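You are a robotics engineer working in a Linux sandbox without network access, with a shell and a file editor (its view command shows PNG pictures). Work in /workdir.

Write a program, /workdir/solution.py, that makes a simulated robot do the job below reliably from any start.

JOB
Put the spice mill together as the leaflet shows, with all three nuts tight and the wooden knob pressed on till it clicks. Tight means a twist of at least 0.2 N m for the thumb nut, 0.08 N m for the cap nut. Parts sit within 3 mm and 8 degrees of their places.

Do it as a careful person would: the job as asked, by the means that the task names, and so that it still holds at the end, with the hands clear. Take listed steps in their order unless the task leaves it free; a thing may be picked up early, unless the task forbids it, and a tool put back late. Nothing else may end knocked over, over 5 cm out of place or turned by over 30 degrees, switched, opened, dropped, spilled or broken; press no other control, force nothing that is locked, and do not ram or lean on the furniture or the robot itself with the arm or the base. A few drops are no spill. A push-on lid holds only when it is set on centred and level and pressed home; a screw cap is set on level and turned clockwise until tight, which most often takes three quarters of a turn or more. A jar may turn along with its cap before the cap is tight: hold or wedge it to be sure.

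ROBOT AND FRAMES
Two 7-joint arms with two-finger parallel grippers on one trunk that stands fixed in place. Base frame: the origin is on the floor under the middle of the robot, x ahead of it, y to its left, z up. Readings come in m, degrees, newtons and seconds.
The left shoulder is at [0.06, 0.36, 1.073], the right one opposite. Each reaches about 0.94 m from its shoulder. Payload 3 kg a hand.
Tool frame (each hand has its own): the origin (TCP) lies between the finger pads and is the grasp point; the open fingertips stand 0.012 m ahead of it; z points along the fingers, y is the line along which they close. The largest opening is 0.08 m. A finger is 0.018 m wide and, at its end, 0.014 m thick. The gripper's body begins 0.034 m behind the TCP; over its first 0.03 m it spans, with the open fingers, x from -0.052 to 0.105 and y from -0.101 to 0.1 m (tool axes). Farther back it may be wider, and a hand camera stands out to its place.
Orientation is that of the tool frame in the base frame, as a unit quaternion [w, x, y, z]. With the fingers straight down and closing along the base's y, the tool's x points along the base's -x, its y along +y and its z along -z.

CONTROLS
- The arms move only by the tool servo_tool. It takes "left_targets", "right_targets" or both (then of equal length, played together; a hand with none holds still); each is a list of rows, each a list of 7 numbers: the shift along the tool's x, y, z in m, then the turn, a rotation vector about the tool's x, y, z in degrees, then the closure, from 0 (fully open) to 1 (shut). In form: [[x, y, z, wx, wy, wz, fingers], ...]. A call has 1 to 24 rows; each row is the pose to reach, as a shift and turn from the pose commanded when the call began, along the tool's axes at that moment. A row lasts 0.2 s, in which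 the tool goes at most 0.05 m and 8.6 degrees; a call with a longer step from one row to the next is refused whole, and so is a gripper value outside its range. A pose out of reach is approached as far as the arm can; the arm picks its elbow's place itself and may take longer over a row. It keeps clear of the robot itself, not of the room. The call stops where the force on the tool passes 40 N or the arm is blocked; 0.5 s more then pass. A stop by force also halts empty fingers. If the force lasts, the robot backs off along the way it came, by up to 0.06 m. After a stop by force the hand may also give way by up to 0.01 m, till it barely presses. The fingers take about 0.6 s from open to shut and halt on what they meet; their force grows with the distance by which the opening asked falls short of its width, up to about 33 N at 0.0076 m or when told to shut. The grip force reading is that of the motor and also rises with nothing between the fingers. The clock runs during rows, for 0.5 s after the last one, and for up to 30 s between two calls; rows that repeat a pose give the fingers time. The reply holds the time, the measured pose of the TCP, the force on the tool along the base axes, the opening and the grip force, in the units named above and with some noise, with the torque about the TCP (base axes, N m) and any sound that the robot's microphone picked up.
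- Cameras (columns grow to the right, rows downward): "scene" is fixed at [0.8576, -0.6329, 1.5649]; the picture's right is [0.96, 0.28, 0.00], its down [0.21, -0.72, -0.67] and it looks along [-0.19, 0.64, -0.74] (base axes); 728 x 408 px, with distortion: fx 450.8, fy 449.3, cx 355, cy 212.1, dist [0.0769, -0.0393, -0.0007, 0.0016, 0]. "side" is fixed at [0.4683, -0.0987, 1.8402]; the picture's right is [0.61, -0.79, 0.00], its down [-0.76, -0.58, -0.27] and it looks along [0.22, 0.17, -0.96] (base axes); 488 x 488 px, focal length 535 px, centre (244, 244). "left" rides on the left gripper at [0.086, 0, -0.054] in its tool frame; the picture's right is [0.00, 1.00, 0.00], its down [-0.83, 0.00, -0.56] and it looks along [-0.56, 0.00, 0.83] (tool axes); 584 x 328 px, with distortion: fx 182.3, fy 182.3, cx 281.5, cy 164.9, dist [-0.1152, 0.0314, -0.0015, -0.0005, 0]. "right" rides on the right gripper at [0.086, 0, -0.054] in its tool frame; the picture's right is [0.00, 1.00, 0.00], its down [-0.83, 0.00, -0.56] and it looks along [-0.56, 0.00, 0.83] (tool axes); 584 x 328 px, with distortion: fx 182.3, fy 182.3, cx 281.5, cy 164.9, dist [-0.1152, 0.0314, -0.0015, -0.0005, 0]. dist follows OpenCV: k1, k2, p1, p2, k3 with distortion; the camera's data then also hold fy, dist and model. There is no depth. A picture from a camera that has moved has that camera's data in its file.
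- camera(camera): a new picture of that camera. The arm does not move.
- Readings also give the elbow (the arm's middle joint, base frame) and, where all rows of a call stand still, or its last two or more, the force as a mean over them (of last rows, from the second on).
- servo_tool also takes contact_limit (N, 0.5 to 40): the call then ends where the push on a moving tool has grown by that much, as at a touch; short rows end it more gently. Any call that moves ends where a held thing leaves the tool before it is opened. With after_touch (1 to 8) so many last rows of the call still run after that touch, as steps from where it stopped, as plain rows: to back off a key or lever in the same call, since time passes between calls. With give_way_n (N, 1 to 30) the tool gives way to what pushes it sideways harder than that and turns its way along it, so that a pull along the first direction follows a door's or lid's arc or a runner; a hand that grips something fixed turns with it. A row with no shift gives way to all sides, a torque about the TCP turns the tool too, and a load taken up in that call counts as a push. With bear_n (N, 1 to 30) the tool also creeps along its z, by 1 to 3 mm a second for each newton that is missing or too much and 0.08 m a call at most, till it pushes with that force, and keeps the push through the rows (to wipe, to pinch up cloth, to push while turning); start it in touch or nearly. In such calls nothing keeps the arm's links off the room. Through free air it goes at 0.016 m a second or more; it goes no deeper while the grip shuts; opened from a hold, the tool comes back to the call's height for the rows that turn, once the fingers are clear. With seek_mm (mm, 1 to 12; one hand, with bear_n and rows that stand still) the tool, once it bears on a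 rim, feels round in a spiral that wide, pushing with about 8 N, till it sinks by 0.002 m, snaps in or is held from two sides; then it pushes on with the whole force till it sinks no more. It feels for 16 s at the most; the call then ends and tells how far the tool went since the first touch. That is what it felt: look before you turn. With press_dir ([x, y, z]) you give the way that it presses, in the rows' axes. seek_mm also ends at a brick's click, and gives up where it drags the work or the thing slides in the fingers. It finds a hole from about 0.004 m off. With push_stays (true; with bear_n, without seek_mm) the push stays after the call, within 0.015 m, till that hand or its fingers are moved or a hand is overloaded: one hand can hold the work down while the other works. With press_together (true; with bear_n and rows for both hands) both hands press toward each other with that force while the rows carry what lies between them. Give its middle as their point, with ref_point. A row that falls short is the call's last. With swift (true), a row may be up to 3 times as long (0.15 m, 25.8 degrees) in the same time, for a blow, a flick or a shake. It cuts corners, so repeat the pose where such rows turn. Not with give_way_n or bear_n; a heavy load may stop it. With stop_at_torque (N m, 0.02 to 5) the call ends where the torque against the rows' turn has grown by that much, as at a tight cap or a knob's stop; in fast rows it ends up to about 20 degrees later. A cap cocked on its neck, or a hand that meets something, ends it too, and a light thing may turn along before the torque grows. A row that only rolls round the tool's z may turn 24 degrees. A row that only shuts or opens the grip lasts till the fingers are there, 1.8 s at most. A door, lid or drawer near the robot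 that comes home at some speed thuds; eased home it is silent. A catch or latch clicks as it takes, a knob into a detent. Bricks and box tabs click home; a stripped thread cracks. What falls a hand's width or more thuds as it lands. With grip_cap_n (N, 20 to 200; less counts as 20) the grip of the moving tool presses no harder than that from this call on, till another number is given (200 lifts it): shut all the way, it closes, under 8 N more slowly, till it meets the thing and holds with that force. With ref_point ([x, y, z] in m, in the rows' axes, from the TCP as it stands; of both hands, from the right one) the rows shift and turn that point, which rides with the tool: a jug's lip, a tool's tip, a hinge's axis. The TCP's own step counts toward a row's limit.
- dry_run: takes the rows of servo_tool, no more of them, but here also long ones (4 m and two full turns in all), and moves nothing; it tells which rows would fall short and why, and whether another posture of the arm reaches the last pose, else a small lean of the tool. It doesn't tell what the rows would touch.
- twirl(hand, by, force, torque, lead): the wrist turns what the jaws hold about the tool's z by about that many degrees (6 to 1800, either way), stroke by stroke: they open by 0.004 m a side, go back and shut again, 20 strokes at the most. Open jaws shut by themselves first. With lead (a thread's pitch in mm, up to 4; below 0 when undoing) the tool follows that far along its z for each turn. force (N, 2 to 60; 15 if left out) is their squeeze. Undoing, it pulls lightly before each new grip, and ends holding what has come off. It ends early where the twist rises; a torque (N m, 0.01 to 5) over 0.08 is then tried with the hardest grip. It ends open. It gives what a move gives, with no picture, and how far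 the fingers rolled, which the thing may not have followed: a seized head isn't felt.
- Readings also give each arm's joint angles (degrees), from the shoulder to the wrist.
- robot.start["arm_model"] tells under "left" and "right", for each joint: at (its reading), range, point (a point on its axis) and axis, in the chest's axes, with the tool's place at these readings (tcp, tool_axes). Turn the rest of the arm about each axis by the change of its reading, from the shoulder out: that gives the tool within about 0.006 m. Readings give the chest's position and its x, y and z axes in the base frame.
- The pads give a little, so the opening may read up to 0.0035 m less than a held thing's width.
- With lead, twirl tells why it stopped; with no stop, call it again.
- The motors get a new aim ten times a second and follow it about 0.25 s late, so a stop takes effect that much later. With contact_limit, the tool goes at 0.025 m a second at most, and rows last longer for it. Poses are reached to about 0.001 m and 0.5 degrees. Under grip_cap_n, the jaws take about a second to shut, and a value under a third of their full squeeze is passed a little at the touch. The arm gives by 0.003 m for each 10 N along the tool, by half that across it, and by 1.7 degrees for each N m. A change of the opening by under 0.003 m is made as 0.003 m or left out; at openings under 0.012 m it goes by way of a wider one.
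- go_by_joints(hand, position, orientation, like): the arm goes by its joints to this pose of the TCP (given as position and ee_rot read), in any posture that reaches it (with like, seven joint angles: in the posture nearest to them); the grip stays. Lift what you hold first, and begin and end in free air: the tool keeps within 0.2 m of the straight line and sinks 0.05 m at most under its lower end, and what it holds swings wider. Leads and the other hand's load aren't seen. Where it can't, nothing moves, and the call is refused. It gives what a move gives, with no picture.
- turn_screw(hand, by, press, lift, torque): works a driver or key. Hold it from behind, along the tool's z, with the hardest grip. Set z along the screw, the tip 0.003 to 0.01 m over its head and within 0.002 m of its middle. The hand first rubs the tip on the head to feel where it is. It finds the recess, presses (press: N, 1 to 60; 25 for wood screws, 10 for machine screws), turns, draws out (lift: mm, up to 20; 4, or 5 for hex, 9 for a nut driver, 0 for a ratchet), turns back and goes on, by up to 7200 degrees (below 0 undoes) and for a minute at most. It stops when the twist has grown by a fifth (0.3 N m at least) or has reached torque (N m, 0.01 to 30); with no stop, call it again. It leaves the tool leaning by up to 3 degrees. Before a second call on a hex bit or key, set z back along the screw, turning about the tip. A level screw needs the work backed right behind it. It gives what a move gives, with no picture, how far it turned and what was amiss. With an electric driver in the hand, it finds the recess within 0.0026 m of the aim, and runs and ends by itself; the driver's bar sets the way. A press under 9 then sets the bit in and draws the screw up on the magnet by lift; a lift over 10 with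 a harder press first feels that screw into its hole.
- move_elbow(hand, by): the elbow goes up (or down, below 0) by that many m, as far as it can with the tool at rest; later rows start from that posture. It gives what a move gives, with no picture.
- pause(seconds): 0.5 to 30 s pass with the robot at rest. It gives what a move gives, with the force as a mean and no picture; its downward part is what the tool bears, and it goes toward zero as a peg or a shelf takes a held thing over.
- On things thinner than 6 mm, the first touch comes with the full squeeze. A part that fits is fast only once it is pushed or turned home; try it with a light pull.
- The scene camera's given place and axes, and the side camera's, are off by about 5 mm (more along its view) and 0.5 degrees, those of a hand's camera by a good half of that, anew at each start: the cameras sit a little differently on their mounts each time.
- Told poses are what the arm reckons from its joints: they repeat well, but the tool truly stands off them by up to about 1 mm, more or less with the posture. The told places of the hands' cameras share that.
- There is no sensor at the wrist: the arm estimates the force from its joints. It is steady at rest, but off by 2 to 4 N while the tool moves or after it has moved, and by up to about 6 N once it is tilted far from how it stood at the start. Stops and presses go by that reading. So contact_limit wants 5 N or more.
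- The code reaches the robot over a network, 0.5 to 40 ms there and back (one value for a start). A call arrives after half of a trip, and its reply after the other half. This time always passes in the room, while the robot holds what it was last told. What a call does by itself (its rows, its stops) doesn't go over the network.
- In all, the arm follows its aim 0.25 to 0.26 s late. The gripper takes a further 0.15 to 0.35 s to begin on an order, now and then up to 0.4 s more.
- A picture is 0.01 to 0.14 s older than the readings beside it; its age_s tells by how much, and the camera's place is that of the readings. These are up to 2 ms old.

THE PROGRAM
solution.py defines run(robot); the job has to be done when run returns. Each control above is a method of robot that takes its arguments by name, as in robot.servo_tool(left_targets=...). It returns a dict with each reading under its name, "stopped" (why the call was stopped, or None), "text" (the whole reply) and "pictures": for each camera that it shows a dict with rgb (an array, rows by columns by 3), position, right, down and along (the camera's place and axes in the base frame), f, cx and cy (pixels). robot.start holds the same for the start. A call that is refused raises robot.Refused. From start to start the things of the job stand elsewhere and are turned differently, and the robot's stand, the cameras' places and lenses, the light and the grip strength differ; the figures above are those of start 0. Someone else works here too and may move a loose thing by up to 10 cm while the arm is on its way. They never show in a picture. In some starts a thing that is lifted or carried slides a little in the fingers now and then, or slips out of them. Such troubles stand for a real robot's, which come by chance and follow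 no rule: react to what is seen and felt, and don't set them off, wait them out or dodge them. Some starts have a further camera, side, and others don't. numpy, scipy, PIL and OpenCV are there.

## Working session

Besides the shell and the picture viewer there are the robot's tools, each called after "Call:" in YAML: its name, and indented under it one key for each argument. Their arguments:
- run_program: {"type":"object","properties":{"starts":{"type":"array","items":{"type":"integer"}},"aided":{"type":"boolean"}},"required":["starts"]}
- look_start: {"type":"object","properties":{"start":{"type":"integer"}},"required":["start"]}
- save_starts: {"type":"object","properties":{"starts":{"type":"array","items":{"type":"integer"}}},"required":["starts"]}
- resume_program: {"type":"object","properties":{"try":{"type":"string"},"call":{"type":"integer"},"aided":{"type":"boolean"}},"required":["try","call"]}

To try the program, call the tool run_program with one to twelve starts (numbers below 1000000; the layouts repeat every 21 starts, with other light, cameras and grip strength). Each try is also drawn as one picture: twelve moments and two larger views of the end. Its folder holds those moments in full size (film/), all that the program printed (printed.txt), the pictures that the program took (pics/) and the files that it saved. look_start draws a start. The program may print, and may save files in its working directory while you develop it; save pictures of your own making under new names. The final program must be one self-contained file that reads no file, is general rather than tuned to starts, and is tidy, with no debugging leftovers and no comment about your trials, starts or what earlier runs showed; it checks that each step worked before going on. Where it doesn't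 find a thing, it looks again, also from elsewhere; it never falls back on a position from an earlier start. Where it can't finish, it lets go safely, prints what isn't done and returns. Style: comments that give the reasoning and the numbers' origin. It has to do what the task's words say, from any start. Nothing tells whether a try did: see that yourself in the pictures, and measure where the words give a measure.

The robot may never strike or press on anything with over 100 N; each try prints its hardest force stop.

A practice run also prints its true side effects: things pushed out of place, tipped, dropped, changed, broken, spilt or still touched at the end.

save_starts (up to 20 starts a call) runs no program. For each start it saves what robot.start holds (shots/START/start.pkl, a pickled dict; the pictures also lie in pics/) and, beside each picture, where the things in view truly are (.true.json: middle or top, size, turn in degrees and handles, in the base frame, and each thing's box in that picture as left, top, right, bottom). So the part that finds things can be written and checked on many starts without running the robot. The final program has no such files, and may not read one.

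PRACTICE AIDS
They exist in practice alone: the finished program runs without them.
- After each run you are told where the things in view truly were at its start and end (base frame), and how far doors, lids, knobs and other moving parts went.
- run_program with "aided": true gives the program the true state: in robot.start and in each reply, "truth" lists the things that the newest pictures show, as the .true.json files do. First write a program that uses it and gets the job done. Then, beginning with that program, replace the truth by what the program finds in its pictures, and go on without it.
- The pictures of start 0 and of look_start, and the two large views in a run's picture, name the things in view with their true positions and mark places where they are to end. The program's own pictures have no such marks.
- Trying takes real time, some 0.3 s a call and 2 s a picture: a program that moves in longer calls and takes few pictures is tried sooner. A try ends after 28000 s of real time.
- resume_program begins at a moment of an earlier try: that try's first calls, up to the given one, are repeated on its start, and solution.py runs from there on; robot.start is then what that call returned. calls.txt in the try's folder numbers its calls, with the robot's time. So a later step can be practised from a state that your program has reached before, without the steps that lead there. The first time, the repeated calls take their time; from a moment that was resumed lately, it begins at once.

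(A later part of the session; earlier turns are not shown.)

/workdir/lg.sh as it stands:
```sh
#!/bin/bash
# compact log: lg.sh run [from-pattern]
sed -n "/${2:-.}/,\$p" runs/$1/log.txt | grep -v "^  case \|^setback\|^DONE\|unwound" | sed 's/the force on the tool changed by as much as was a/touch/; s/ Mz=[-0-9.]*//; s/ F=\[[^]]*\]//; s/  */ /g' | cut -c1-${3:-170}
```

```bash
cd /workdir && cat src/i_hands.py
```

```text
class Hands(Eyes):
    """Taking parts up and setting them down."""

    def takes(self, part, holds, *ignoring):
        return grips(self.arms, part, part.pose, self.cloud(part, *ignoring), holds)

    def choices(self, part, *ignoring):
        """In how many ways part can be grasped, with the parts in ignoring taken away."""
        holds = [*part.holds, *part.spare_holds, *fallen_holds(part, part.pose)]
        return sum(len(costs) for costs in self.takes(part, holds, *ignoring).values())

    def feasible(self, options, pose):
        """The first of the plans in options, for a part at pose, that the arm's joints allow."""
        for plan in options[:40:4]:
            if all(plan.arm.posture(place @ plan.grip) is not None for place in (pose, plan.goal)):
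                return plan
        return None

    def free_places(self, part, keep_clear, place, yaws):
        """Where part, standing as place says and turned by one of yaws, can be set down 5 mm or more from all else.
        For spots 50 mm apart, the roomiest and nearest first, a list of poses with the cost of their lack of room."""
        spots = np.array([(x, y, TABLE) for x in range(630, 820, 15) for y in range(-320, 401, 15)], float)
        spots = spots[self.ground.find_simplex(spots[:, :2]) >= 0]
        vacant = np.ones(CELLS.shape[:2], np.uint8)
        vacant[cells_of(np.vstack([self.cloud(part), keep_clear]))] = 0
        free, skin = cv2.distanceTransform(vacant, cv2.DIST_L2, 5) * CELL, place(part.shape.skin[::3])
        gaps = np.transpose([free[cells_of(spots[:, None] + skin @ turn(Z, yaw).T)].min(1) for yaw in yaws])
        merit = np.minimum(gaps.max(1), 50) - 0.05 * np.linalg.norm(spots - part.pose.p, axis=1)
        chosen = []
        for index in np.argsort(-merit):
            if gaps[index].max() > 5 and all(flat(spots[index] - spots[other]) > 50 for other in chosen):
                chosen.append(index)
        return [[(max(20 - free, 0) / 3, Pose.upright(spots[index], yaw) @ place) for yaw, free in zip(yaws, gaps[index]) if free > 5]
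                for index in chosen]

    def staging(self, part, keep_clear, seat, way):
        """A plan that stands part on a free spot, if seat is given on one from which it can be brought there."""
        cloud, takes = self.cloud(part), self.takes(part, [*part.holds, *part.spare_holds])
        centred = Pose(-(part.shape.low + part.shape.high) / 2 * [1, 1, 0])
        yaws = part.pose.yaw + np.arange(0, part.period if part.period > 90 else 1, 20)
        for places in self.free_places(part, keep_clear, centred, yaws) if takes and part.shape is not SHAFT else ():
            options = []
            for lack, goal in places:
                first = plans(part, takes, goal, cloud)
                if first:
                    second = plans(part, grips(self.arms, part, goal, cloud, part.holds), seat, cloud, way) if seat else []
                    if second or not seat:
                        options.append((lack + first[0].cost + (second[0].cost if seat else 0), first, second, goal))
            for _, first, second, goal in sorted(options, key=lambda option: option[0])[:3]:
                plan = self.feasible(first, part.pose)
                if plan and (not seat or self.feasible(second, goal)):
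                    return plan
        return None

    def turnings(self, part, pose, cloud):
        """The turns about the line of a pinch that take a fallen part from pose to one of its rests, the best first:
        a cost, the rest, the arm, the hold, and how the part stands when it is let go."""
        found = []
        for ((arm, hold), costs), rest in itertools.product(grips(self.arms, part, pose, cloud, fallen_holds(part, pose)).items(), part.rests):
            ups = np.array([rest.R[2] @ turn(Z, spin) * sign for spin in range(0, 360, part.period) for sign in (1, -1)[:1 + part.reversible]])
            nearness, tilt = max(((ups @ hold.tool.R @ pointing(0, tilt)[2]).max(), tilt) for tilt in range(-30, 53, 2))
            amiss = np.degrees(np.arccos(min(nearness, 1)))
            place = Pose(R=pointing(0, tilt)) @ hold.tool.inverse()
            place = place.shifted(-place(part.shape.middle) * [1, 1, 0] - Z * place(part.shape.points)[:, 2].min())
            # Where the fingers would meet the table first, the part is let go a few millimetres over it.
            lift = max(0, 2 - headroom((place @ hold.tool).shifted(Z * TABLE), hand_boxes(hold.width)))
            if amiss < (35 if rest.lean > 12 else 21) and lift < 9:
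                cost = costs[0] + 20 * ((rest.lean > 12) + (rest.lean > 135)) + rest.lean / 8 + amiss / 3 + lift
                found.append((cost, rest, arm, hold, place.shifted(Z * lift)))
        return sorted(found, key=lambda turning: turning[0])

    def righting(self, part, keep_clear):
        """A plan that turns a fallen part toward upright. The hand tilts through 82 degrees at most, so what lies upside
        down is first laid on its side, and that in such a place and way that the next hold can be taken."""
        def promising(plan, rest):
            lying = Pose.upright([*plan.goal(part.shape.middle)[:2], TABLE], bearing(plan.goal.R[:, 2]) - bearing(rest.R[:, 2])) @ rest
            if part.shape is SHAFT:
                return plans(part, grips(self.arms, part, lying, cloud, fallen_holds(part, lying)), self.case.pose @ part.seat, cloud)
            return (rest.lean < 12 or grips(self.arms, part, lying, cloud, part.holds)
                    or any(after.lean < 12 for _, after, *_ in self.turnings(part, lying, cloud)))

        cloud, options = self.cloud(part), {}
        for cost, rest, arm, hold, place in self.turnings(part, part.pose, cloud)[:6]:
            for rank, places in enumerate(self.free_places(part, keep_clear, place, range(0, 360, 30))[:6]):
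                for lack, goal in places:
                    plan = Plan(cost + rank / 2 + lack + effort(arm, goal @ hold.tool, hold.width + 6, cloud), arm, hold.tool, hold.width, goal)
                    outcome = rest, rank, round(bearing(goal.R[:, 2]) / 30) % 12
                    if plan.cost < (options[outcome].cost if outcome in options else np.inf):
                        options[outcome] = plan
        options = [(plan, rest) for (rest, *_), plan in sorted(options.items(), key=lambda option: option[1].cost)[:60]]
        hopeful = (plan for plan, rest in options if promising(plan, rest) and self.feasible([plan], part.pose))
        return next(hopeful, None) or self.feasible([plan for plan, rest in options if rest.lean < part.pose.lean - 20], part.pose)

    def pick(self, part, plan):
        """Grasp part as plan says and lift it. False if it stands elsewhere than was thought, so that it needs a new plan."""
        arm, thought = plan.arm, part.pose
        arm.fingers(opening_for(plan.width))
        taking, placing = part.pose @ plan.grip, plan.goal @ plan.grip
        way = approach(part.pose, taking)
        self.travel(arm, taking.shifted(way * 48), taking, placing.shifted(Z * part.entry), placing)
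        self.confirm(arm, part, 8)
        if flat(part.pose.p - thought.p) > 4 or part.pose.angle_to(thought) > 8:
            return False
        for height in (22, 0):
            if not arm.move((part.pose @ plan.grip).shifted(way * height), step=5, contact_limit=7):
                raise Mishap(f"the fingers did not get down to the {part.name}")
            self.confirm(arm, part, 1.5)
        arm.settle(part.pose @ plan.grip)
        arm.fingers(0)
        self.note("grasped", arm, plan.width)
        if arm.width < 1.5 or abs(arm.width - plan.width) > (5 if part.tipped else 2.5):
            raise Mishap(f"the fingers did not get the {part.name}")
        if not self.over_seat(part):
            part.taken_from = part.pose
        # The pads have drawn the part to their middle.
        held = arm.pose.inverse() @ part.pose
        arm.load, arm.held, arm.girth = part, held.shifted(Y * (plan.grip.inverse().p[1] - held.p[1])), arm.width
        part.pose, part.astray = None, False
        if not arm.move(arm.pose.shifted(Z * 25), step=5, contact_limit=10):
            raise Mishap(f"the {part.name} was held up or lost")
        return True

    def lower(self, arm, tool, beyond=2.5):
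        """Go down to tool until something bears the part; returns how far over tool that was."""
        for _ in range(4):
            before = arm.pose.p[2]
            arm.move(tool.shifted(-Z * beyond), step=4, contact_limit=6)
            if arm.lost or arm.short:
                raise Mishap(f"the {arm.load.name} was lost, or the arm fell short")
            # The force reading wanders by a few newtons, so a stop counts only if the hand then gets no farther.
            if arm.pose.p[2] < tool.p[2] + 1 or arm.pose.p[2] > before - 0.6:
                break
        return arm.pose.p[2] - tool.p[2]

    def release(self, arm, way=Z, by=50):
        """Open the jaws a little and draw the hand away."""
        part, arm.load = arm.load, None
        part.pose = arm.pose @ arm.held
        arm.fingers(arm.width + 6)
        if not arm.withdraw(way * by):
            raise Mishap(f"the hand caught on something as it left the {part.name}")

    def set_down(self, arm, goal):
        """Let the held part go on the table, at goal."""
        part, tool = arm.load, goal @ arm.held.inverse()
        self.travel(arm, tool.shifted(Z * 30), tool)
        self.lower(arm, tool, 1.0)
        self.release(arm)
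        part.pose = part.pose.shifted(Z * (goal.p[2] - part.pose.p[2]))

    def set_aside(self, part, keep_clear, seat=None, way=Z):
        """Move part to a free spot, away from the points of keep_clear. If it has fallen over, turn it toward upright.
        False if no hand can do so."""
        for _ in range(4):
            tipped = part.tipped
            plan = self.staging(part, keep_clear, seat, way) or (self.righting(part, keep_clear) if tipped else None)
            self.note("plan", part, plan)
            if plan is None:
                break
            if self.pick(part, plan):
                self.set_down(plan.arm, plan.goal)
                if tipped:
                    self.examine(part, part.pose(part.shape.middle))
                else:
                    part.pose = Pose.upright(part.pose.p, part.pose.yaw)
                return True
        return False

    def make_room(self, part, keep_clear):
        """Set aside the one or two neighbours that keep the hand from part most; False if that does no good."""
        neighbours = sorted(self.movable(part), key=lambda other: flat(other.pose.p - part.pose.p))[:4]
        around = np.vstack([keep_clear, *(part.pose(part.shape.skin[::5]) + heading(way) * 45 for way in range(0, 360, 45))])
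        now = self.choices(part)
        for count in (1, 2):
            gains = {group: self.choices(part, *group) for group in itertools.combinations(neighbours, count)}
            for group in sorted(gains, key=gains.get, reverse=True):
                if gains[group] > 1.2 * now and all(self.set_aside(other, around) for other in group):
                    return True
        return False

    def in_way(self, swept, *but):
        """The loose parts that stand within 4 mm of the points of swept."""
        tree = cKDTree(swept)
        return [part for part in self.movable(*but) if tree.query(part.pose(part.shape.skin), distance_upper_bound=4)[0].min() < 4]

    def clear_way(self, swept, *but):
        """Set aside the loose parts that are in the way of the points of swept."""
        for _ in range(10):
            blocking = self.in_way(swept, *but)
            if not blocking:
                return
            if not any(self.set_aside(part, swept) for part in blocking) and not self.make_room(blocking[0], swept):
                break
        raise Mishap(f"the {blocking[0].name} stands in the way")

    def open_way(self, part, options, swept, way=Z):
        """Choose how to slide part over the points of swept, and clear the way for it and for the hand. An option is a cost,
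        an arm, the jaws' opening and the tool's poses; to set parts aside for the hand counts as 10 more."""
        def cost(option, cloud):
            extra, arm, opening, poses = option
            return extra + max(effort(arm, pose, opening, cloud, way) for pose in poses)

        everything, fixed = self.cloud(part), self.cloud(part, *self.movable())
        best = min(options, key=lambda option: min(cost(option, everything), cost(option, fixed) + 10))
        self.note("way", part, best[1].name, best[2], cost(best, everything), cost(best, fixed))
        if cost(best, fixed) == np.inf:
            raise Mishap(f"the {part.name} is out of reach")
        _, arm, opening, poses = best
        self.clear_way(np.vstack([swept, *(hand_points(pose, opening) for pose in poses)]), part)
        return arm, opening, part.pose.inverse() @ poses[0]

    def dragging(self, part, shift, seat, fixed):
        """The merit of sliding part by shift, among the points of fixed and the loose parts."""
        skin, axis, pose = part.pose(part.shape.walls[::3]), part.pose.R[:, 2], part.pose.shifted(shift)
        swept, tree = [skin + shift * share for share in np.linspace(0, 1.1, 12)], cKDTree(fixed)
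        start, *gaps = (tree.query(points)[0].min() for points in swept)
        if min(gaps) < min(start, 6) - 1:
            return -np.inf
        # It should come to be graspable, best of all straight for its seat, or else nearer and into the open.
        takes, middle = grips(self.arms, part, pose.shifted(-5 * unit(shift)), fixed, [*part.holds, *fallen_holds(part, pose)]), pose(part.shape.middle)
        gain = 60 * bool(takes) + max([0, *(40 - 2 * plan.cost for plan in plans(part, takes, seat, fixed))]) + 0.3 * min(gaps[-1], 90)
        loss = 0.5 * max(min(flat(middle - arm.shoulder) for arm in self.arms) - 760, 0) + 100 * (self.ground.find_simplex(middle[:2]) < 0)
        # Dragged along its axis, a fallen part doesn't roll from under the fingertips, and one that stands on edge topples.
        loss += 0.2 * flat(shift) + 0.7 * abs(shift @ np.cross(Z, axis)) + 0.1 * shift @ axis
        return gain - loss - 25 * len(self.in_way(np.vstack(swept), part))

    def drag(self, part, seat):
        """Slide a part that no hand can grasp to a better place, with the shut fingertips pressed on its top.
        They rub more than the table does, need little room and, pointing outward, reach far."""
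        skin, fixed = part.pose(part.shape.walls), self.cloud(part, *self.movable())
        top = skin[np.argmax(skin[:, 2] - np.hypot(*(skin - part.pose(part.shape.middle))[:, :2].T))]
        touches = [on_edge(top, pointing(toward, tilt)) for toward in range(0, 360, 20) for tilt in (15, 35, 50, 60)]
        touches = [(arm, touch) for touch in touches if gap(touch.shifted(Z * 5), hand_boxes(0), skin) > 1
                   for arm in self.arms if effort(arm, touch, 0, fixed) < np.inf]
        shifts = [heading(bearing(part.pose.R[:, 2]) + way) * by for way in range(0, 360, 20) for by in (25, 45, 70, 100, 140) if touches]
        merits = np.array([self.dragging(part, shift, seat, fixed) for shift in shifts])
        for shift in (shifts[index] for index in np.argsort(-merits)[:15] if merits[index] > -np.inf):
            options = [(0, arm, 0, [touch.shifted(shift * share) for share in (0, 0.5, 1)]) for arm, touch in touches]
            if any(all(effort(arm, pose, 0, fixed) < np.inf for pose in poses) for _, arm, _, poses in options):
                break
        else:
            raise Mishap(f"no hand can get at the {part.name}")
        arm, _, touch = self.open_way(part, options, np.vstack([skin + shift * share for share in np.linspace(0, 1.1, 12)]))
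        arm.fingers(0)
        self.travel(arm, (part.pose @ touch).shifted(Z * 45), part.pose @ touch, (part.pose @ touch).shifted(shift))
        self.confirm(arm, part, 8)
        touch = part.pose @ touch
        if not arm.move(touch.shifted(Z * 4), step=5, contact_limit=7):
            raise Mishap(f"the fingertips did not get down to the {part.name}")
        # The arm gives by 2 to 3 mm for each 10 N, which is about what it should press with.
        arm.move(touch.shifted(-Z * 2.5), touch.shifted(shift - Z * 2.5), step=4, contact_limit=22)
        self.note("drag", arm, part, shift, arm.pose.p - touch.p)
        part.pose = part.pose.shifted((arm.pose.p - touch.p) * [1, 1, 0])
        arm.withdraw(Z * 47)
        if part.tipped:
            self.examine(part, part.pose(part.shape.middle))
        else:
            self.confirm(arm, part, 12)

    def fetch(self, part, seat, way=Z, keep_clear=np.zeros((0, 3))):
        """Get part into a hand, held so that it can go to seat; returns the plan."""
        for _ in range(12):
            if part.pose is None:
                raise Mishap(f"the {part.name} was not found")
            # The shaft can't stand by itself, so if it has fallen it goes straight from the table to its seat.
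            takes = self.takes(part, fallen_holds(part, part.pose) if part.shape is SHAFT and part.tipped else [] if part.tipped else part.holds)
            plan = self.feasible(plans(part, takes, seat, self.cloud(part), way), part.pose)
            self.note("plan", part, plan)
            if plan:
                if self.pick(part, plan):
                    return plan
            elif not self.set_aside(part, keep_clear, seat, way) and not self.make_room(part, keep_clear):
                if self.over_seat(part) or part.shape is SHAFT and not part.tipped:
                    break
                self.drag(part, seat)
        raise Mishap(f"the {part.name} could not be taken")
```

```bash
cd /workdir && cat src/j_job.py
```

```text
def spiral(step, rings):
    """Offsets round a point, nearest first."""
    return [heading(360 * (k + 0.5 * ring) / (6 * ring)) * step * ring for ring in range(1, rings + 1) for k in range(6 * ring)]


class Job(Hands):
    """The steps of the leaflet."""

    def draw_case(self):
        """Nuts are turned by the upright left hand, which reaches 795 mm from its shoulder. While a stud stands farther off,
        slide the case nearer by the wall beside the drawer's slot: pulled higher up, it would tip."""
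        def reach(shift):
            hovers = self.case.pose([[STUDS[0], 0, 216], [STUDS[1], 0, 216], [0, 0, 248]])
            return max(stretch(self.arms[0].shoulder, Pose(point + shift, pointing(0))) for point in hovers)

        for _ in range(3):
            if reach(0) < 714:
                return
            case, fixed = self.case.pose, cKDTree(self.cloud(self.case, *self.movable()))
            plate, out = case(CASE.skin[CASE.skin[:, 2] < 30]), -case.R[:, 1]
            shifts = (heading(way) * by for by in range(6, 130, 3) for way in (160, 170, 150, 180, 190, 200))
            shift = next((shift for shift in shifts if reach(shift) < 709 and fixed.query(plate + shift)[0].min() > 5), None)
            if shift is None:
                break
            # At these tilts the fingers get so far into the slot, under its upper edge.
            pinch = [case @ Pose([x, depth - 52, 30.7], pointing(90, tilt)) for x in (-45.4, 45.4) for tilt, depth in ((55, 8), (50, 6))]
            options = [(0, arm, 56, [tool, tool.shifted(shift), tool.shifted(shift + out * 30)]) for arm in self.arms for tool in pinch]
            arm, _, grip = self.open_way(self.case, options, np.vstack([plate + shift * share for share in (0.3, 0.6, 1, 1.3)]), out)
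            self.note("draw", arm, shift, 0, grip)
            arm.fingers(56)
            self.travel(arm, (case @ grip).shifted(out * 45 + Z * 20), case @ grip, (case @ grip).shifted(shift + out * 45))
            self.see_case(arm.look())
            grip = self.case.pose @ grip
            if arm.move(grip.shifted(out * 30), grip, step=5, contact_limit=7):
                # The case takes about 14 N to slide, and lags by the arm's give.
                arm.fingers(0)
                arm.move(grip.shifted(shift + 5 * unit(shift)), step=3, contact_limit=35)
                arm.fingers(56)
                self.note("drawn", arm, shift, arm.pose.p - grip.p)
                self.move_case(self.case.pose.shifted((arm.pose.p - grip.p) * [1, 1, 0] - 2 * unit(shift)))
            arm.withdraw(out * 30)
            arm.withdraw(out * 15 + Z * 20)
            self.see_case(self.overlook(arm, 60), 12)
        if reach(0) >= 714:
            raise Mishap("the case stands too far off")

    def gauge(self, arm, level):
        """Find how far the shaft has slid down in the fingers, which pictures show poorly: stand it on the point level."""
        tool = Pose(level, (arm.pose @ arm.held).R) @ arm.held.inverse()
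        above = tool.shifted(Z * 45)
        arm.move(arm.pose.shifted(Z * (above.p[2] - arm.pose.p[2])), above, step=5, contact_limit=10)
        slid = self.lower(arm, tool)
        self.note("gauge", arm, slid)
        arm.held = arm.pose.inverse() @ (arm.pose @ arm.held).shifted(-Z * slid)
        arm.move(arm.pose.shifted(Z * 30))

    def feel_in(self, arm, goal, level=None):
        """Lower the held part to goal. Where it catches, try again a little to the side or, if it is keyed, turned.
        With level, a flat place near by, first make sure that it has not just slid in the fingers."""
        part = arm.load
        tool = goal.shifted(Z * part.short) @ arm.held.inverse()
        lift = 13 if part.shape is KNOB else 2  # the crank's end springs back up
        rings = 5 if part.taken_from.lean > 12 else 3  # a shaft that was taken from the table may lean in the fingers
        over, lowest, trials = part.entry + 2 - part.short - lift, np.inf, [(np.zeros(3), 0)]
        for _ in range(100):
            offset, spin = trials.pop(0)
            aim = tool.turned(Z, spin, goal.p).shifted(offset)
            arm.settle(aim.shifted(Z * (over + lift)), 0.5)
            over = self.lower(arm, aim)
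            self.note("insert", arm, part, over + part.short, offset, spin)
            if over < 0.6 * (part.ledge - part.short):
                return
            if level is not None:
                self.gauge(arm, level)
                return self.feel_in(arm, goal)
            if over < lowest - 3:
                # The fits leave half a millimetre all round, which steps of 0.9 mm can't miss.
                keyed = part.shape in (CONE, CRANK) and over + part.short < part.ledge + 6
                lowest, trials = over, [(offset, spin + by) for by in (10, -10, 20, -20, 30) if keyed] + [(offset + by, spin) for by in spiral(0.9, rings)]
            arm.move(arm.pose.shifted(Z * lift))
            if not trials:
                break
        raise Mishap(f"the {part.name} does not go onto its place")

    def mount(self, part):
        """Bring part down the shaft, a stud or the crank's pin to its seat."""
        if part.seated:
            return
        goal = self.case.pose @ self.seat_of(part)
        if part.shape is CRANK:
            goal = min((goal.turned(Z, spin) for spin in (0, -60, 60)), key=lambda goal: self.fence(goal)[0])
        plan = self.fetch(part, goal.shifted(Z * part.short))
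        arm = plan.arm
        tool = plan.goal @ arm.held.inverse()
        hover = tool.shifted(Z * (part.entry + 8 - part.short))
        self.travel(arm, hover.shifted(Z * 16), tool)
        arm.move(hover, step=5, contact_limit=7)
        view = self.sight(arm)
        if part.shape is KNOB:
            self.arms[0].heard = self.arms[1].heard = ""
            self.see_crank(view, 5, [(KNOB, arm.pose @ arm.held)])
        # Of all the turns at which the part fits, take the nearest to how it is held.
        seat = self.case.pose @ self.seat_of(part)
        spin = (arm.pose @ arm.held).yaw - seat.yaw
        self.feel_in(arm, seat.turned(Z, spin - wrap(spin, 60 if part.shape is CRANK else part.period)),
                     self.case.pose([0, -41, 84]) if part.shape is SHAFT else None)
        self.release(arm)
        self.inspect(arm, part, 0.45)
        if not part.seated:
            raise Mishap(f"the {part.name} is not down on its place")
        if part.shape is CONE:
            self.parts["shaft"].pose = Pose.upright(self.parts["shaft"].pose.p, part.pose.yaw)

    def slide_in(self, drawer):
        """Slide the drawer most of the way into its slot."""
        def tool(across, out, up, tip=0):
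            return self.case.pose @ drawer.seat.shifted([across, -out, up]).turned(X, tip) @ arm.held.inverse()

        if drawer.seated:
            return
        case = self.case.pose
        lane = np.vstack([(case @ drawer.seat.shifted(-Y * out))(DRAWER.skin) for out in (120, 92, 52)])
        self.clear_way(lane, drawer)
        arm = self.fetch(drawer, case @ drawer.seat.shifted(-Y * 14), -case.R[:, 1], lane).arm
        self.travel(arm, tool(0, 90, 12), tool(0, 90, 0), tool(0, 0, 0))
        self.sight(arm)
        # The slot is hardly 1.5 mm higher than the drawer, so its far end, tipped down by a degree, rides in on the base plate.
        for across, up in ((0, 0), (0.9, 0), (-0.9, 0), (0, -1), (0, 1), (1.8, 0), (-1.8, 0), (1, -1), (-1, -1), (1, 1), (-1, 1), (0, 2), (0, -2)):
            arm.settle(tool(across, 86, up + 0.8, -1), 0.5)
            entered = arm.move(tool(across, 72, up + 0.8, -1), step=2.5, contact_limit=6)
            self.note("slide", arm, drawer, entered, across, up)
            if arm.lost:
                raise Mishap("the drawer was lost")
            # The fingers stand 10 mm ahead of the drawer's front panel, so they let go 14 mm out.
            for _ in range(3 * entered):
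                if arm.move(tool(across, 14, up + 0.2), step=4, contact_limit=7):
                    break
            self.note("slid", arm, drawer, (self.case.pose @ drawer.seat).inverse()((arm.pose @ arm.held).p))
            if flat(arm.pose.p - tool(across, 14, 0).p) < 20:
                drawer.seated = True
                return self.release(arm, -case.R[:, 1], 40)
        arm.move(tool(0, 90, 2), step=4, contact_limit=10)
        raise Mishap("the drawer does not go into its slot")

    def push_home(self, drawer):
        """Push the drawer's front panel, on both sides of its knob, until the case stops it."""
        into, touch = self.case.pose.R[:, 1], drawer.seat @ Pose([0, -25.5, 36], pointing(90, 45))
        arm = min(self.arms, key=lambda arm: strain(arm, self.case.pose @ touch) + 5 * (arm not in self.working))
        arm.fingers(36)
        self.travel(arm, (self.case.pose @ touch).shifted(-into * 50), self.case.pose @ touch)
        self.see_case(arm.look())
        home = self.case.pose @ touch
        for _ in range(3):
            arm.move(home.shifted(into * 3), step=3, contact_limit=6)
            out = (home.p - arm.pose.p) @ into
            self.note("pushed", arm, drawer, out)
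            arm.move(arm.pose.shifted(-into * 8))
            if out < 1.5:
                break
        drawer.pose = (self.case.pose @ drawer.seat).shifted(-into * max(out, 0))
        arm.withdraw(-into * 20)
        if out > 2.5:
            raise Mishap("the drawer is not home")

    def over_nut(self, nut, toward, alone=True):
        """Bring the upright left hand's open fingers round nut, with the camera toward that bearing."""
        arm = self.arms[0]
        arm.fingers(36)
        tool = Pose(nut.pose([0, 0, 17]), pointing(toward))
        (self.travel if alone else self.go)(arm, tool.shifted(Z * 43), tool)
        self.see_case(arm.look())
        self.confirm(arm, nut, 2.5)
        tool = Pose(nut.pose([0, 0, 17]), tool.R)
        if not arm.move(tool, step=5, contact_limit=7):
            raise Mishap(f"the fingers did not get round the {nut.name}")
        arm.settle(tool, 0.4)
        return arm

    def run_down(self, arm, nut, least, stroke):
        """Turn nut down its thread, 6 turns of 1 mm, until the twist has twice in a row passed least (N m)."""
        upright, stops, begun = arm.pose.R, 0, nut.turned
        while stops < 2 or nut.turned < 1800:
            if stops > 3 or nut.turned > max(begun, 2160) + 2400:
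                raise Mishap(f"the {nut.name} does not come tight")
            # A third more than least is asked, and a tenth more if the grip or the crank's hexagon won't bear that.
            # While the nut runs freely a light squeeze does, which drags the mill about less.
            arm.reply = self.robot.twirl(hand=arm.name, by=float(np.clip(2050 - nut.turned, 90, stroke)), lead=1.0,
                                         force=15 if nut.turned < 2000 else 60, torque=least * (1.35 if nut.turned < 3300 else 1.1))
            self.note("twirl", arm, nut.turned)
            stops = stops + 1 if "torque asked" in str(arm.reply["stopped"]) else 0
            nut.turned += max(arm.reply.get("fingers rolled", 0), 10)
            nut.pose = Pose([*nut.pose.p[:2], TABLE + nut.seat.p[2] + max(6 - nut.turned / 360, 0)])
            arm.move(Pose(nut.pose([0, 0, 17]), upright), contact_limit=10)
        arm.withdraw(Z * 45)

    def tighten_thumb_nut(self, nut):
        self.run_down(self.over_nut(nut, bearing(nut.pose.p - self.arms[0].shoulder) + 130), nut, 0.2, 900)

    def fence(self, crank):
        """The cost and the pose of the right hand round the end of a crank at that pose. Its wrist bends best
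        at 45 degrees to the line from its shoulder, and up to 24 degrees off the crank its fingertips clear the bar."""
        shoulder = self.arms[1].shoulder
        poses = {skew: Pose.upright(crank([85, 0, -2]), crank.yaw + skew) @ Pose(X * 5, pointing(0, -55)) for skew in range(-24, 25, 4)}
        return min(((abs(wrap(pose.yaw - bearing(shoulder - crank.p) - 45)) / 5 + abs(skew) / 10 + max(stretch(shoulder, pose) - 690, 0), pose)
                    for skew, pose in poses.items()), key=lambda option: option[0])

    def tighten_cap_nut(self, cap):
        """The shaft would turn along with the cap nut, so the right hand has the crank's end between its fingers.
        It comes from the side and low: until the cap nut is down, that end hangs by up to 19 mm."""
        right, crank = self.arms[1], self.parts["crank"]
        right.fingers(70)
        self.see_crank(self.see_case(self.overlook(right, crank.seat.p[2])), 20)
        fence = self.fence(crank.pose)[1]
        out = heading(fence.yaw)
        self.travel(right, fence.shifted(out * 25 + Z * 40), fence)
        if not right.move(fence, step=5, contact_limit=7):
            raise Mishap("the fingers did not get round the crank")
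        right.fingers(26)
        self.note("fenced", right)
        self.working = list(self.arms)
        # Strokes of a quarter turn keep the two hands' cameras apart.
        self.run_down(self.over_nut(cap, fence.yaw + 225, alone=False), cap, 0.08, 90)
        right.fingers(50)
        right.withdraw(out * 40)

    def aim(self, crank):
        """Carry the crank's end, by its pin or its knob, round until it points along the bridge, as on the leaflet."""
        def grasped(hold, by=0.0):
            return crank.pose.turned(Z, by) @ hold.tool

        knob = self.parts["knob"]
        self.see_crank(self.see_case(self.overlook(self.working[0], crank.seat.p[2])), 20)
        by, cloud = wrap(self.case.pose.yaw - crank.pose.yaw), self.cloud(crank, knob)
        width, height = (25.8, 41) if knob.seated else (5.9, 27)
        holds = [hold for toward in ALL_ROUND for hold in pinches(width, (85, 0, height), (35, 25), [0], toward)]
        cost, arm, hold = min(((hold.cost + max(effort(arm, grasped(hold, angle), width + 16, cloud) for angle in (0, by / 2, by)), arm, hold)
                               for arm in self.arms for hold in holds), key=lambda option: option[0])
        self.note("aim", arm, by, cost)
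        if cost == np.inf:
            raise Mishap("no hand can get at the crank")
        for tolerance in (1.3, 1.3, 2, 4):  # 1.3 degrees are 2 mm at the knob
            arm.fingers(width + 16)
            self.travel(arm, grasped(hold).shifted(Z * 35), grasped(hold), grasped(hold, by))
            self.see_crank(self.see_case(arm.look()), 5)
            by = wrap(self.case.pose.yaw - crank.pose.yaw)
            self.note("aim", by)
            if abs(by) < tolerance:
                return
            if not arm.move(grasped(hold), step=5, contact_limit=7):
                raise Mishap("the fingers did not get round the crank's end")
            arm.fingers(0)
            # The shaft lags by the 10 degrees of slack in the crank's hexagon; going past the mark and back lines it up too.
            stops = [0, by - 10, by + 10, by] if abs(by) > 6 else [0, by]
            arm.play([grasped(hold, angle) for a, b in zip(stops, stops[1:]) for angle in np.linspace(a, b, int(abs(b - a) / 3) + 2)[1:]], contact_limit=15)
            arm.settle(grasped(hold, by), 0.4)
            self.turn_crank(crank.pose.turned(Z, wrap(arm.winding(arm.pose) - arm.winding(grasped(hold)))))
            self.note("aimed", arm)
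            arm.fingers(width + 16)
            arm.withdraw(Z * 35)
        raise Mishap("the crank does not stay where it is turned")

    def press(self, knob):
        """Press on the knob's top with the shut fingertips until it clicks; in a grip it would slide first."""
        crank, arm = self.parts["crank"], self.arms[1]
        arm.fingers(0)
        self.see_crank(self.see_case(self.overlook(arm, knob.seat.p[2])), 20)
        # The tilted fingertips' lowest edge lies along the crank, because the knob's top leans out by 6 mm as the crank gives.
        touch, outward = on_edge(knob.pose([0, 0, 38]), pointing(crank.pose.yaw + 90, 25)), crank.pose.R[:, 0]
        self.travel(arm, touch.shifted(Z * 15), touch)
        arm.move(touch.shifted(Z * 2), step=5, contact_limit=7)
        way = [touch.shifted(outward * min(depth / 2, 6) - Z * depth) for depth in range(0, 34, 2)]
        for force in (22, 30, 34):
            if not any("snap" in each.heard for each in self.arms):
                arm.play(way, contact_limit=force)
                self.note("press", arm, arm.pose.p - touch.p)
                arm.move(way[6], touch.shifted(Z * 2), step=3)
        arm.withdraw(Z * 30)
        if not any("snap" in each.heard for each in self.arms):
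            raise Mishap("the knob did not click")

    def let_go(self):
        """Put back what is held, take note of what was lost, and lift the open hands."""
        for arm in list(self.working):
            arm.reply = self.robot.pause(seconds=0.5)
            part = arm.load
            if part and not arm.lost:
                if part.shape is SHAFT and part.taken_from.lean < 12:
                    self.travel(arm, part.taken_from.shifted(Z * 50) @ arm.held.inverse())
                    self.confirm(arm, self.parts["holder"], 8)
                    self.feel_in(arm, Pose(self.parts["holder"].pose([0, 0, 7]), part.taken_from.R), self.parts["holder"].pose([18, 0, 26]))
                    self.release(arm)
                else:
                    self.set_down(arm, part.taken_from)
                part.astray = True
                continue
            if part:
                arm.load, part.pose, part.astray = None, arm.pose @ arm.held, True
                if not self.over_seat(part):
                    part.pose = None
            arm.fingers(arm.width + 8)
            if arm.pose.p[2] < 1000:
                arm.withdraw(Z * 45)

    def attempt(self, step, *things):
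        """Do a step. After a mishap, look the table over anew and try again."""
        for self.setbacks in range(8):
            try:
                if self.setbacks:
                    self.let_go()
                if self.setbacks or self.ground is None:
                    self.survey()
                step(*things)
                return True
            except (Mishap, self.robot.Refused, ValueError) as mishap:
                self.note("mishap", mishap)
                print(f"setback: {mishap}")
        return False

    def steps(self):
        """What is to be done, in the leaflet's order: a description, a method and its arguments."""
        part = self.parts
        yield "bring the case within reach", self.draw_case
        yield "slide the drawer in", self.slide_in, part["drawer"]
        yield "push the drawer home", self.push_home, part["drawer"]
        for name in ("shaft", "cone", "ring", "hopper", "bridge", "bush", "thumb nut", "second thumb nut"):
            yield f"mount the {name}", self.mount, part[name]
        for name in ("second thumb nut", "thumb nut"):
            yield f"tighten the {name}", self.tighten_thumb_nut, part[name]
        for name in ("spacer", "crank", "cap nut"):
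            yield f"mount the {name}", self.mount, part[name]
        yield "tighten the cap nut", self.tighten_cap_nut, part["cap nut"]
        yield "turn the crank along the bridge", self.aim, part["crank"]
        yield "set the knob on", self.mount, part["knob"]
        yield "press the knob home", self.press, part["knob"]
        yield "check the crank's turn", self.aim, part["crank"]

    def finish(self):
        """Leave with empty hands, clear of the table."""
        for _ in range(3):
            try:
                self.let_go()
                return [self.park(arm) for arm in list(self.working)]
            except (Mishap, self.robot.Refused) as mishap:
                print(f"setback: {mishap}")


def run(robot):
    job = Job(robot)
    steps = list(job.steps())
    while steps and job.attempt(*steps[0][1:]):
        job.note("done", steps[0])
        steps.pop(0)
    job.finish()
    print("not done: " + "; ".join(step[0] for step in steps) if steps else "the spice mill is put together")
```

```bash
cd /workdir && ./lg.sh 039_start129 "plan bush" 200 | grep -v "^  found\|^ found" | head -70
```

```text
plan bush at [830.5 -62.3 740. ] yaw 0.0 lean 0.0: right cost 6.0 tilt 15->15 wind -10->-5 goal [742.5 70.8 880. ] yaw 5.5 lean 0.0 t=518
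 #137 confirm bush moved [-0.4 -0.1] 0.0 lean 0 q 0.96
 #138 confirm bush moved [0.1 0.1] 0.0 lean 0 q 0.97
 #139 confirm bush moved [ 0.1 -0.1] 0.0 lean 0 q 0.88
 grasped t=531 p=[830. -62.2 766.4] w=22.8 g=33.5 23.4
 !! right <genexpr><play<<genexpr><move<follow<go t=535 p=[829.9 -62.7 999.9] w=0.0 g=22.6 the held thing left the tool; the commanded pose {'heard': 'thud'} [10.6, 55.6, 24.8, 50.1, -31.1, 66.7, -136
MISHAP Mishap('the right arm was held up on its way, or lost its load') ["t=535 p=[829.9 -62.7 999.9] w=0.0 g=22.6 the held thing left the tool; the commanded pose {'heard': 'thud'}"]
 truth bush [ 798. -110. 740.] tilt 169 | in case [159.6 99.7 0. ] 175
#142 survey t=568 cpu=72 {'bush': (798, -110, 740, 180)}
 unwind t=584 p=[ 699.4 -143.4 819.5] w=80.1 g=0.1 [1.5, 42.8, 10.5, 100.4, -116.5, -0.1, -75.2]
 #153 examined bush 0.72 [ 797. -109. 760.] yaw 180.0 lean 180.0[err [-1. 1. 0.] tilt 180]
plan bush at [ 797. -109. 760.] yaw 180.0 lean 180.0: None
plan bush at [ 797. -109. 760.] yaw 180.0 lean 180.0: right cost 46.2 tilt 50->30 wind -270->-60 goal [ 756.2 -150.8 755.2] yaw 30.0 lean 100.0 t=594
 unwind t=607 p=[ 785.8 -172.9 818.9] w=32.0 g=0.1 [8.2, 48.9, 3.8, 101.2, -18.2, -8.3, -170.2]
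 #159 confirm bush moved [-0.1 0.5] -7.9 lean 180 q 0.80
 #160 confirm bush moved [ 0.6 -0.4] -1.4 lean 180 q 0.78
 #161 confirm bush moved [-0.9 -0.2] -1.7 lean 180 q 0.82
 grasped t=627 p=[ 796.6 -112. 759.2] w=22.4 g=32.6 15.5
MISHAP Mishap('the fingers did not get the bush') ['t=627 p=[ 796.6 -112. 759.2] w=22.4 g=32.6 ']
#164 survey t=671 cpu=92 {'bush': (797, -110, 740, 180)}
 unwind t=687 p=[ 715.3 -174.3 835.1] w=80.1 g=0.1 [3.6, 41.9, 3.9, 98.5, -114.4, -5.8, -76.4]
 #176 examined bush 0.82 [ 796.4 -108.8 760. ] yaw 180.0 lean 180.0[err [-0.6 1.2 0. ] tilt 180]
plan bush at [ 796.4 -108.8 760. ] yaw 180.0 lean 180.0: None
plan bush at [ 796.4 -108.8 760. ] yaw 180.0 lean 180.0: right cost 46.7 tilt 30->52 wind -75->30 goal [634.2 228.7 754.8] yaw -62.1 lean 98.0 t=696
 unwind t=709 p=[ 811.1 -146.9 834.1] w=31.6 g=0.0 [8.2, 51.0, 5.8, 93.4, -21.9, -1.9, -166.6]
 #182 confirm bush moved [-0.3 0.9] -3.9 lean 180 q 0.73
 #183 confirm bush moved [0.2 0.9] -1.6 lean 180 q 0.87
 #184 confirm bush moved [-0.1 1.3] -1.5 lean 180 q 0.67
 grasped t=724 p=[ 796.4 -107.9 758.7] w=22.8 g=32.9 15.5
MISHAP Mishap('the fingers did not get the bush') ['t=724 p=[ 796.4 -107.9 758.7] w=22.8 g=32.9 ']
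#187 survey t=760 cpu=112 {}
 #197 examined bush 0.79 [ 796.5 -108.7 760. ] yaw 180.0 lean 180.0
plan bush at [ 796.5 -108.7 760. ] yaw 180.0 lean 180.0: None
plan bush at [ 796.5 -108.7 760. ] yaw 180.0 lean 180.0: right cost 46.9 tilt 30->52 wind -75->30 goal [634.2 228.7 754.8] yaw -62.1 lean 98.0 t=780
 unwind t=794 p=[ 805.2 -110.2 803.6] w=32.0 g=0.0 [13.1, 55.8, 1.9, 88.5, -32.7, -2.6, -152.0]
 #203 confirm bush moved [-0.1 -0. ] -3.9 lean 180 q 0.77
 #204 confirm bush moved [-0.3 1. ] -1.5 lean 180 q 0.87
 #205 confirm bush moved [0.2 0.4] -1.6 lean 180 q 0.70
 grasped t=806 p=[ 796.9 -109.2 759.7] w=22.8 g=32.7 15.5
MISHAP Mishap('the fingers did not get the bush') ['t=806 p=[ 796.9 -109.2 759.7] w=22.8 g=32.7 ']
#208 survey t=842 cpu=133 {}
 #218 examined bush 0.75 [ 796.6 -109. 760. ] yaw 180.0 lean 180.0
plan bush at [ 796.6 -109. 760. ] yaw 180.0 lean 180.0: None
plan bush at [ 796.6 -109. 760. ] yaw 180.0 lean 180.0: right cost 46.6 tilt 30->52 wind -75->30 goal [634.2 228.7 754.8] yaw -62.1 lean 98.0 t=860
 #222 confirm bush moved [0.4 0.1] -8.0 lean 180 q 0.76
 #223 confirm bush moved [-0.6 2. ] -1.5 lean 180 q 0.87
 #224 confirm bush moved [ 0. -1.] -1.5 lean 180 q 0.70
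 grasped t=885 p=[ 795.7 -110.3 759.8] w=22.4 g=33.3 15.5
MISHAP Mishap('the fingers did not get the bush') ['t=885 p=[ 795.7 -110.3 759.8] w=22.4 g=33.3 ']
#227 survey t=920 cpu=151 {}
 #237 examined bush 0.79 [ 795.3 -109.1 760. ] yaw 180.0 lean 180.0
plan bush at [ 795.3 -109.1 760. ] yaw 180.0 lean 180.0: None
plan bush at [ 795.3 -109.1 760. ] yaw 180.0 lean 180.0: right cost 46.1 tilt 30->52 wind -75->30 goal [634.2 228.7 754.8] yaw -62.1 lean 98.0 t=940
 #241 confirm bush moved [-0.1 1. ] 8.0 lean 180 q 0.73
plan bush at [ 795.1 -108. 760. ] yaw -172.0 lean 180.0: right cost 46.7 tilt 50->30 wind -270->-60 goal [ 756.2 -150.8 755.2] yaw 31.4 lean 100.0 t=960
 #243 confirm bush moved [ 0.2 -0.5] -7.9 lean 180 q 0.84
 #244 confirm bush moved [-1.1 -0.2] -1.4 lean 180 q 0.77
 #245 confirm bush moved [ 1.2 -0.5] -0.2 lean 180 q 0.83
 grasped t=984 p=[ 794.8 -113.7 758.4] w=22.4 g=33.2 15.5
MISHAP Mishap('the fingers did not get the bush') ['t=984 p=[ 794.8 -113.7 758.4] w=22.4 g=33.2 ']
#248 survey t=1028 cpu=179 {}
 #258 examined bush 0.79 [ 795.2 -108.9 760. ] yaw 180.0 lean 180.0
plan bush at [ 795.2 -108.9 760. ] yaw 180.0 lean 180.0: None
plan bush at [ 795.2 -108.9 760. ] yaw 180.0 lean 180.0: right cost 45.9 tilt 50->30 wind -270->-60 goal [ 756.2 -150.8 755.2] yaw 30.0 lean 100.0 t=1049
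 unwind t=1061 p=[726.1 -78.1 809.5] w=31.8 g=0.1 [30.4, 48.0, -15.1, 103.6, -41.3, -11.9, -131.2]
 #264 confirm bush moved [-0.1 0.7] -3.9 lean 180 q 0.80
 #265 confirm bush moved [ 0.2 -0.5] 1.5 lean 180 q 0.75
 #266 confirm bush moved [ 0.1 -0.2] -1.6 lean 180 q 0.81
 grasped t=1081 p=[ 795.1 -111.9 757.5] w=22.4 g=33.0 15.5
MISHAP Mishap('the fingers did not get the bush') ['t=1081 p=[ 795.1 -111.9 757.5] w=22.4 g=33.0 ']
```

```bash
cd /workdir && for s in 129 139 144; do echo == $s; ./lg.sh 039_start$s . 200 | grep -B7 -A1 "MISHAP.*bridge is not" ; ./lg.sh 039_start$s . 200 | grep -A22 "MISHAP.*bridge is not" | grep "found bridge"; done; echo; grep -h -A1 "^  drag" runs/03[3-9]*/log.txt | grep -v "^--" | sed 's/  */ /g' | cut -c1-220 | grep -A1 bridge | head -40
```

```text
== 129
 #105 confirm thumb nut moved [0.4 0.5] 0.0 lean 0 q 0.80
 #106 confirm thumb nut moved [-0.2 -0.4] 0.0 lean 0 q 0.79
 #107 confirm thumb nut moved [-0.1 0.3] 0.0 lean 0 q 0.81
 grasped t=404 p=[ 798.2 -244.6 758.9] w=25.7 g=32.5 26.8
 #109 confirm bridge moved [0. 1.1] -0.2 lean 0 q 0.71
 drag t=439 p=[ 806.7 -213.7 764.9] w=0.0 g=26.0 bridge [-76.6 -64.28 0. ] [-75.61 -63.81 -0.1 ]
 #111 confirm bridge moved [-10.4 7.1] -3.7 lean 0 q 0.25
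MISHAP Mishap('the bridge is not where it was') ['t=441 p=[ 804.8 -214.9 805.2] w=0.0 g=25.7 ']
#113 survey t=476 cpu=64 {}
 found bridge 0.04 [ 800. -201.8 740. ] yaw 97.7 lean 0.0[err 21.6 10d tilt 0]
 found bridge 0.81 [ 819.8 -196.8 740. ] yaw 87.8 lean 0.0[err 1.2 -0d tilt 0]
== 139
 #98 confirm spacer moved [-0.7 0.5] 0.0 lean 0 q 0.85
 #99 confirm spacer moved [-0.4 0.2] 0.0 lean 0 q 0.90
 #100 confirm spacer moved [0.3 0.3] 0.0 lean 0 q 0.88
 grasped t=413 p=[ 794.6 -157.6 757.7] w=26.6 g=42.0 27.8
 #102 confirm bridge moved [-0.1 0.6] -0.1 lean 0 q 0.69
 drag t=437 p=[ 810.9 -213.8 764.6] w=0.0 g=32.2 bridge [-50. -86.6 0. ] [-49.07 -86.84 -0.4 ]
 #104 confirm bridge moved [-14.5 10.2] -1.5 lean 0 q 0.32
MISHAP Mishap('the bridge is not where it was') ['t=439 p=[ 809.6 -214.6 805.3] w=0.0 g=32.5 ']
#106 survey t=475 cpu=58 {}
 found bridge -0.04 [ 802.4 -211.2 740. ] yaw 109.6 lean 0.0[err 29.6 7d tilt 0]
 found bridge 0.83 [ 819.1 -187.5 740. ] yaw 103.3 lean 0.0[err 1.8 0d tilt 0]
== 144
 insert t=359 p=[767.7 115.4 875.6] w=4.5 g=39.8 hopper -0.44 [0. 0. 0.] 0
 #95 inspect hopper high -0.5 lean 0 q 0.93
 truth hopper [789. 84. 837.] tilt 0 | in case [ 0. 0. 97.] -1
plan bridge at [ 851.2 -102.4 740. ] yaw 89.6 lean 0.0: None
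plan bridge at [ 851.2 -102.4 740. ] yaw 89.6 lean 0.0: None
 way bridge right 0 1.27 1.27
 #100 confirm bridge moved [-10.1 -0.9] -0.3 lean 0 q 0.30
MISHAP Mishap('the bridge is not where it was') ['t=383 p=[ 853.9 -110.6 810.3] w=0.0 g=31.0 ']
#102 survey t=418 cpu=49 {}
 found bridge 0.40 [ 841.2 -107.6 740. ] yaw 88.5 lean 0.0[err 56.4 -0d tilt 0]
 found bridge 0.84 [ 839.8 -163.4 740. ] yaw 88.8 lean 0.0[err 1.0 -0d tilt 0]

 truth bridge [ 800. -101. 740.] tilt 0 | in case [176.6 73.3 0. ] 0
 dragged [-30. -0. -0.] t=114 p=[ 717.2 -240. 775.9] F=[0.4 0.2 9.6] Mz=-0.01 w=0.0 g=26.8 
--
 drag t=439 p=[ 806.7 -213.7 764.9] F=[ 4.5 0.4 12.4] Mz=0.07 w=0.0 g=26.0 bridge [-76.6 -64.28 0. ] [-75.61 -63.81 -0.1 ]
 #111 confirm bridge moved [-10.4 7.1] -3.7 lean 0 q 0.25
 drag t=391 p=[ 824.4 -197.6 764. ] F=[2.6 2.3 7.7] Mz=-0.06 w=0.0 g=24.5 bridge [-22.5 -38.97 0. ] [-21.39 -37.78 0.07]
 #103 confirm bridge moved [5.3 6.8] -1.3 lean 0 q 0.95
 drag t=375 p=[ 835.9 -115.3 764.9] F=[2.2 1.8 5.3] Mz=-0.10 w=0.0 g=18.1 bridge [-23.49 -8.55 0. ] [-22.59 -7.62 -0.1 ]
 #105 confirm bridge moved [-0.7 -1.2] -1.3 lean 0 q 0.66
 drag t=398 p=[ 827.3 -151.1 765.4] F=[-1.1 1.5 11.2] Mz=-0.33 w=0.0 g=22.7 bridge [-22.5 -38.97 0. ] [-22.55 -36.04 0.4 ]
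 #105 confirm bridge moved [-0.3 -1.6] -0.6 lean 0 q 0.69
 drag t=437 p=[ 810.9 -213.8 764.6] F=[-0.1 1.3 11.8] Mz=-0.17 w=0.0 g=32.2 bridge [-50. -86.6 0. ] [-49.07 -86.84 -0.4 ]
 #104 confirm bridge moved [-14.5 10.2] -1.5 lean 0 q 0.32
 drag t=563 p=[ 816.8 -183.9 764.8] F=[1.4 1. 5.8] Mz=0.13 w=0.0 g=18.7 bridge [-34.47 -28.93 0. ] [-34.09 -27.8 -0.2 ]
 #151 confirm bridge moved [14.3 11.4] -1.7 lean 0 q 0.93
 drag t=440 p=[ 797.8 -155.7 764. ] F=[ 0.6 -0.2 9.4] Mz=0.15 w=0.0 g=26.3 bridge [-45. 0. 0.] [-43.24 0. 0.07]
 #119 confirm bridge moved [5.4 0.3] -2.1 lean 0 q 0.97
```

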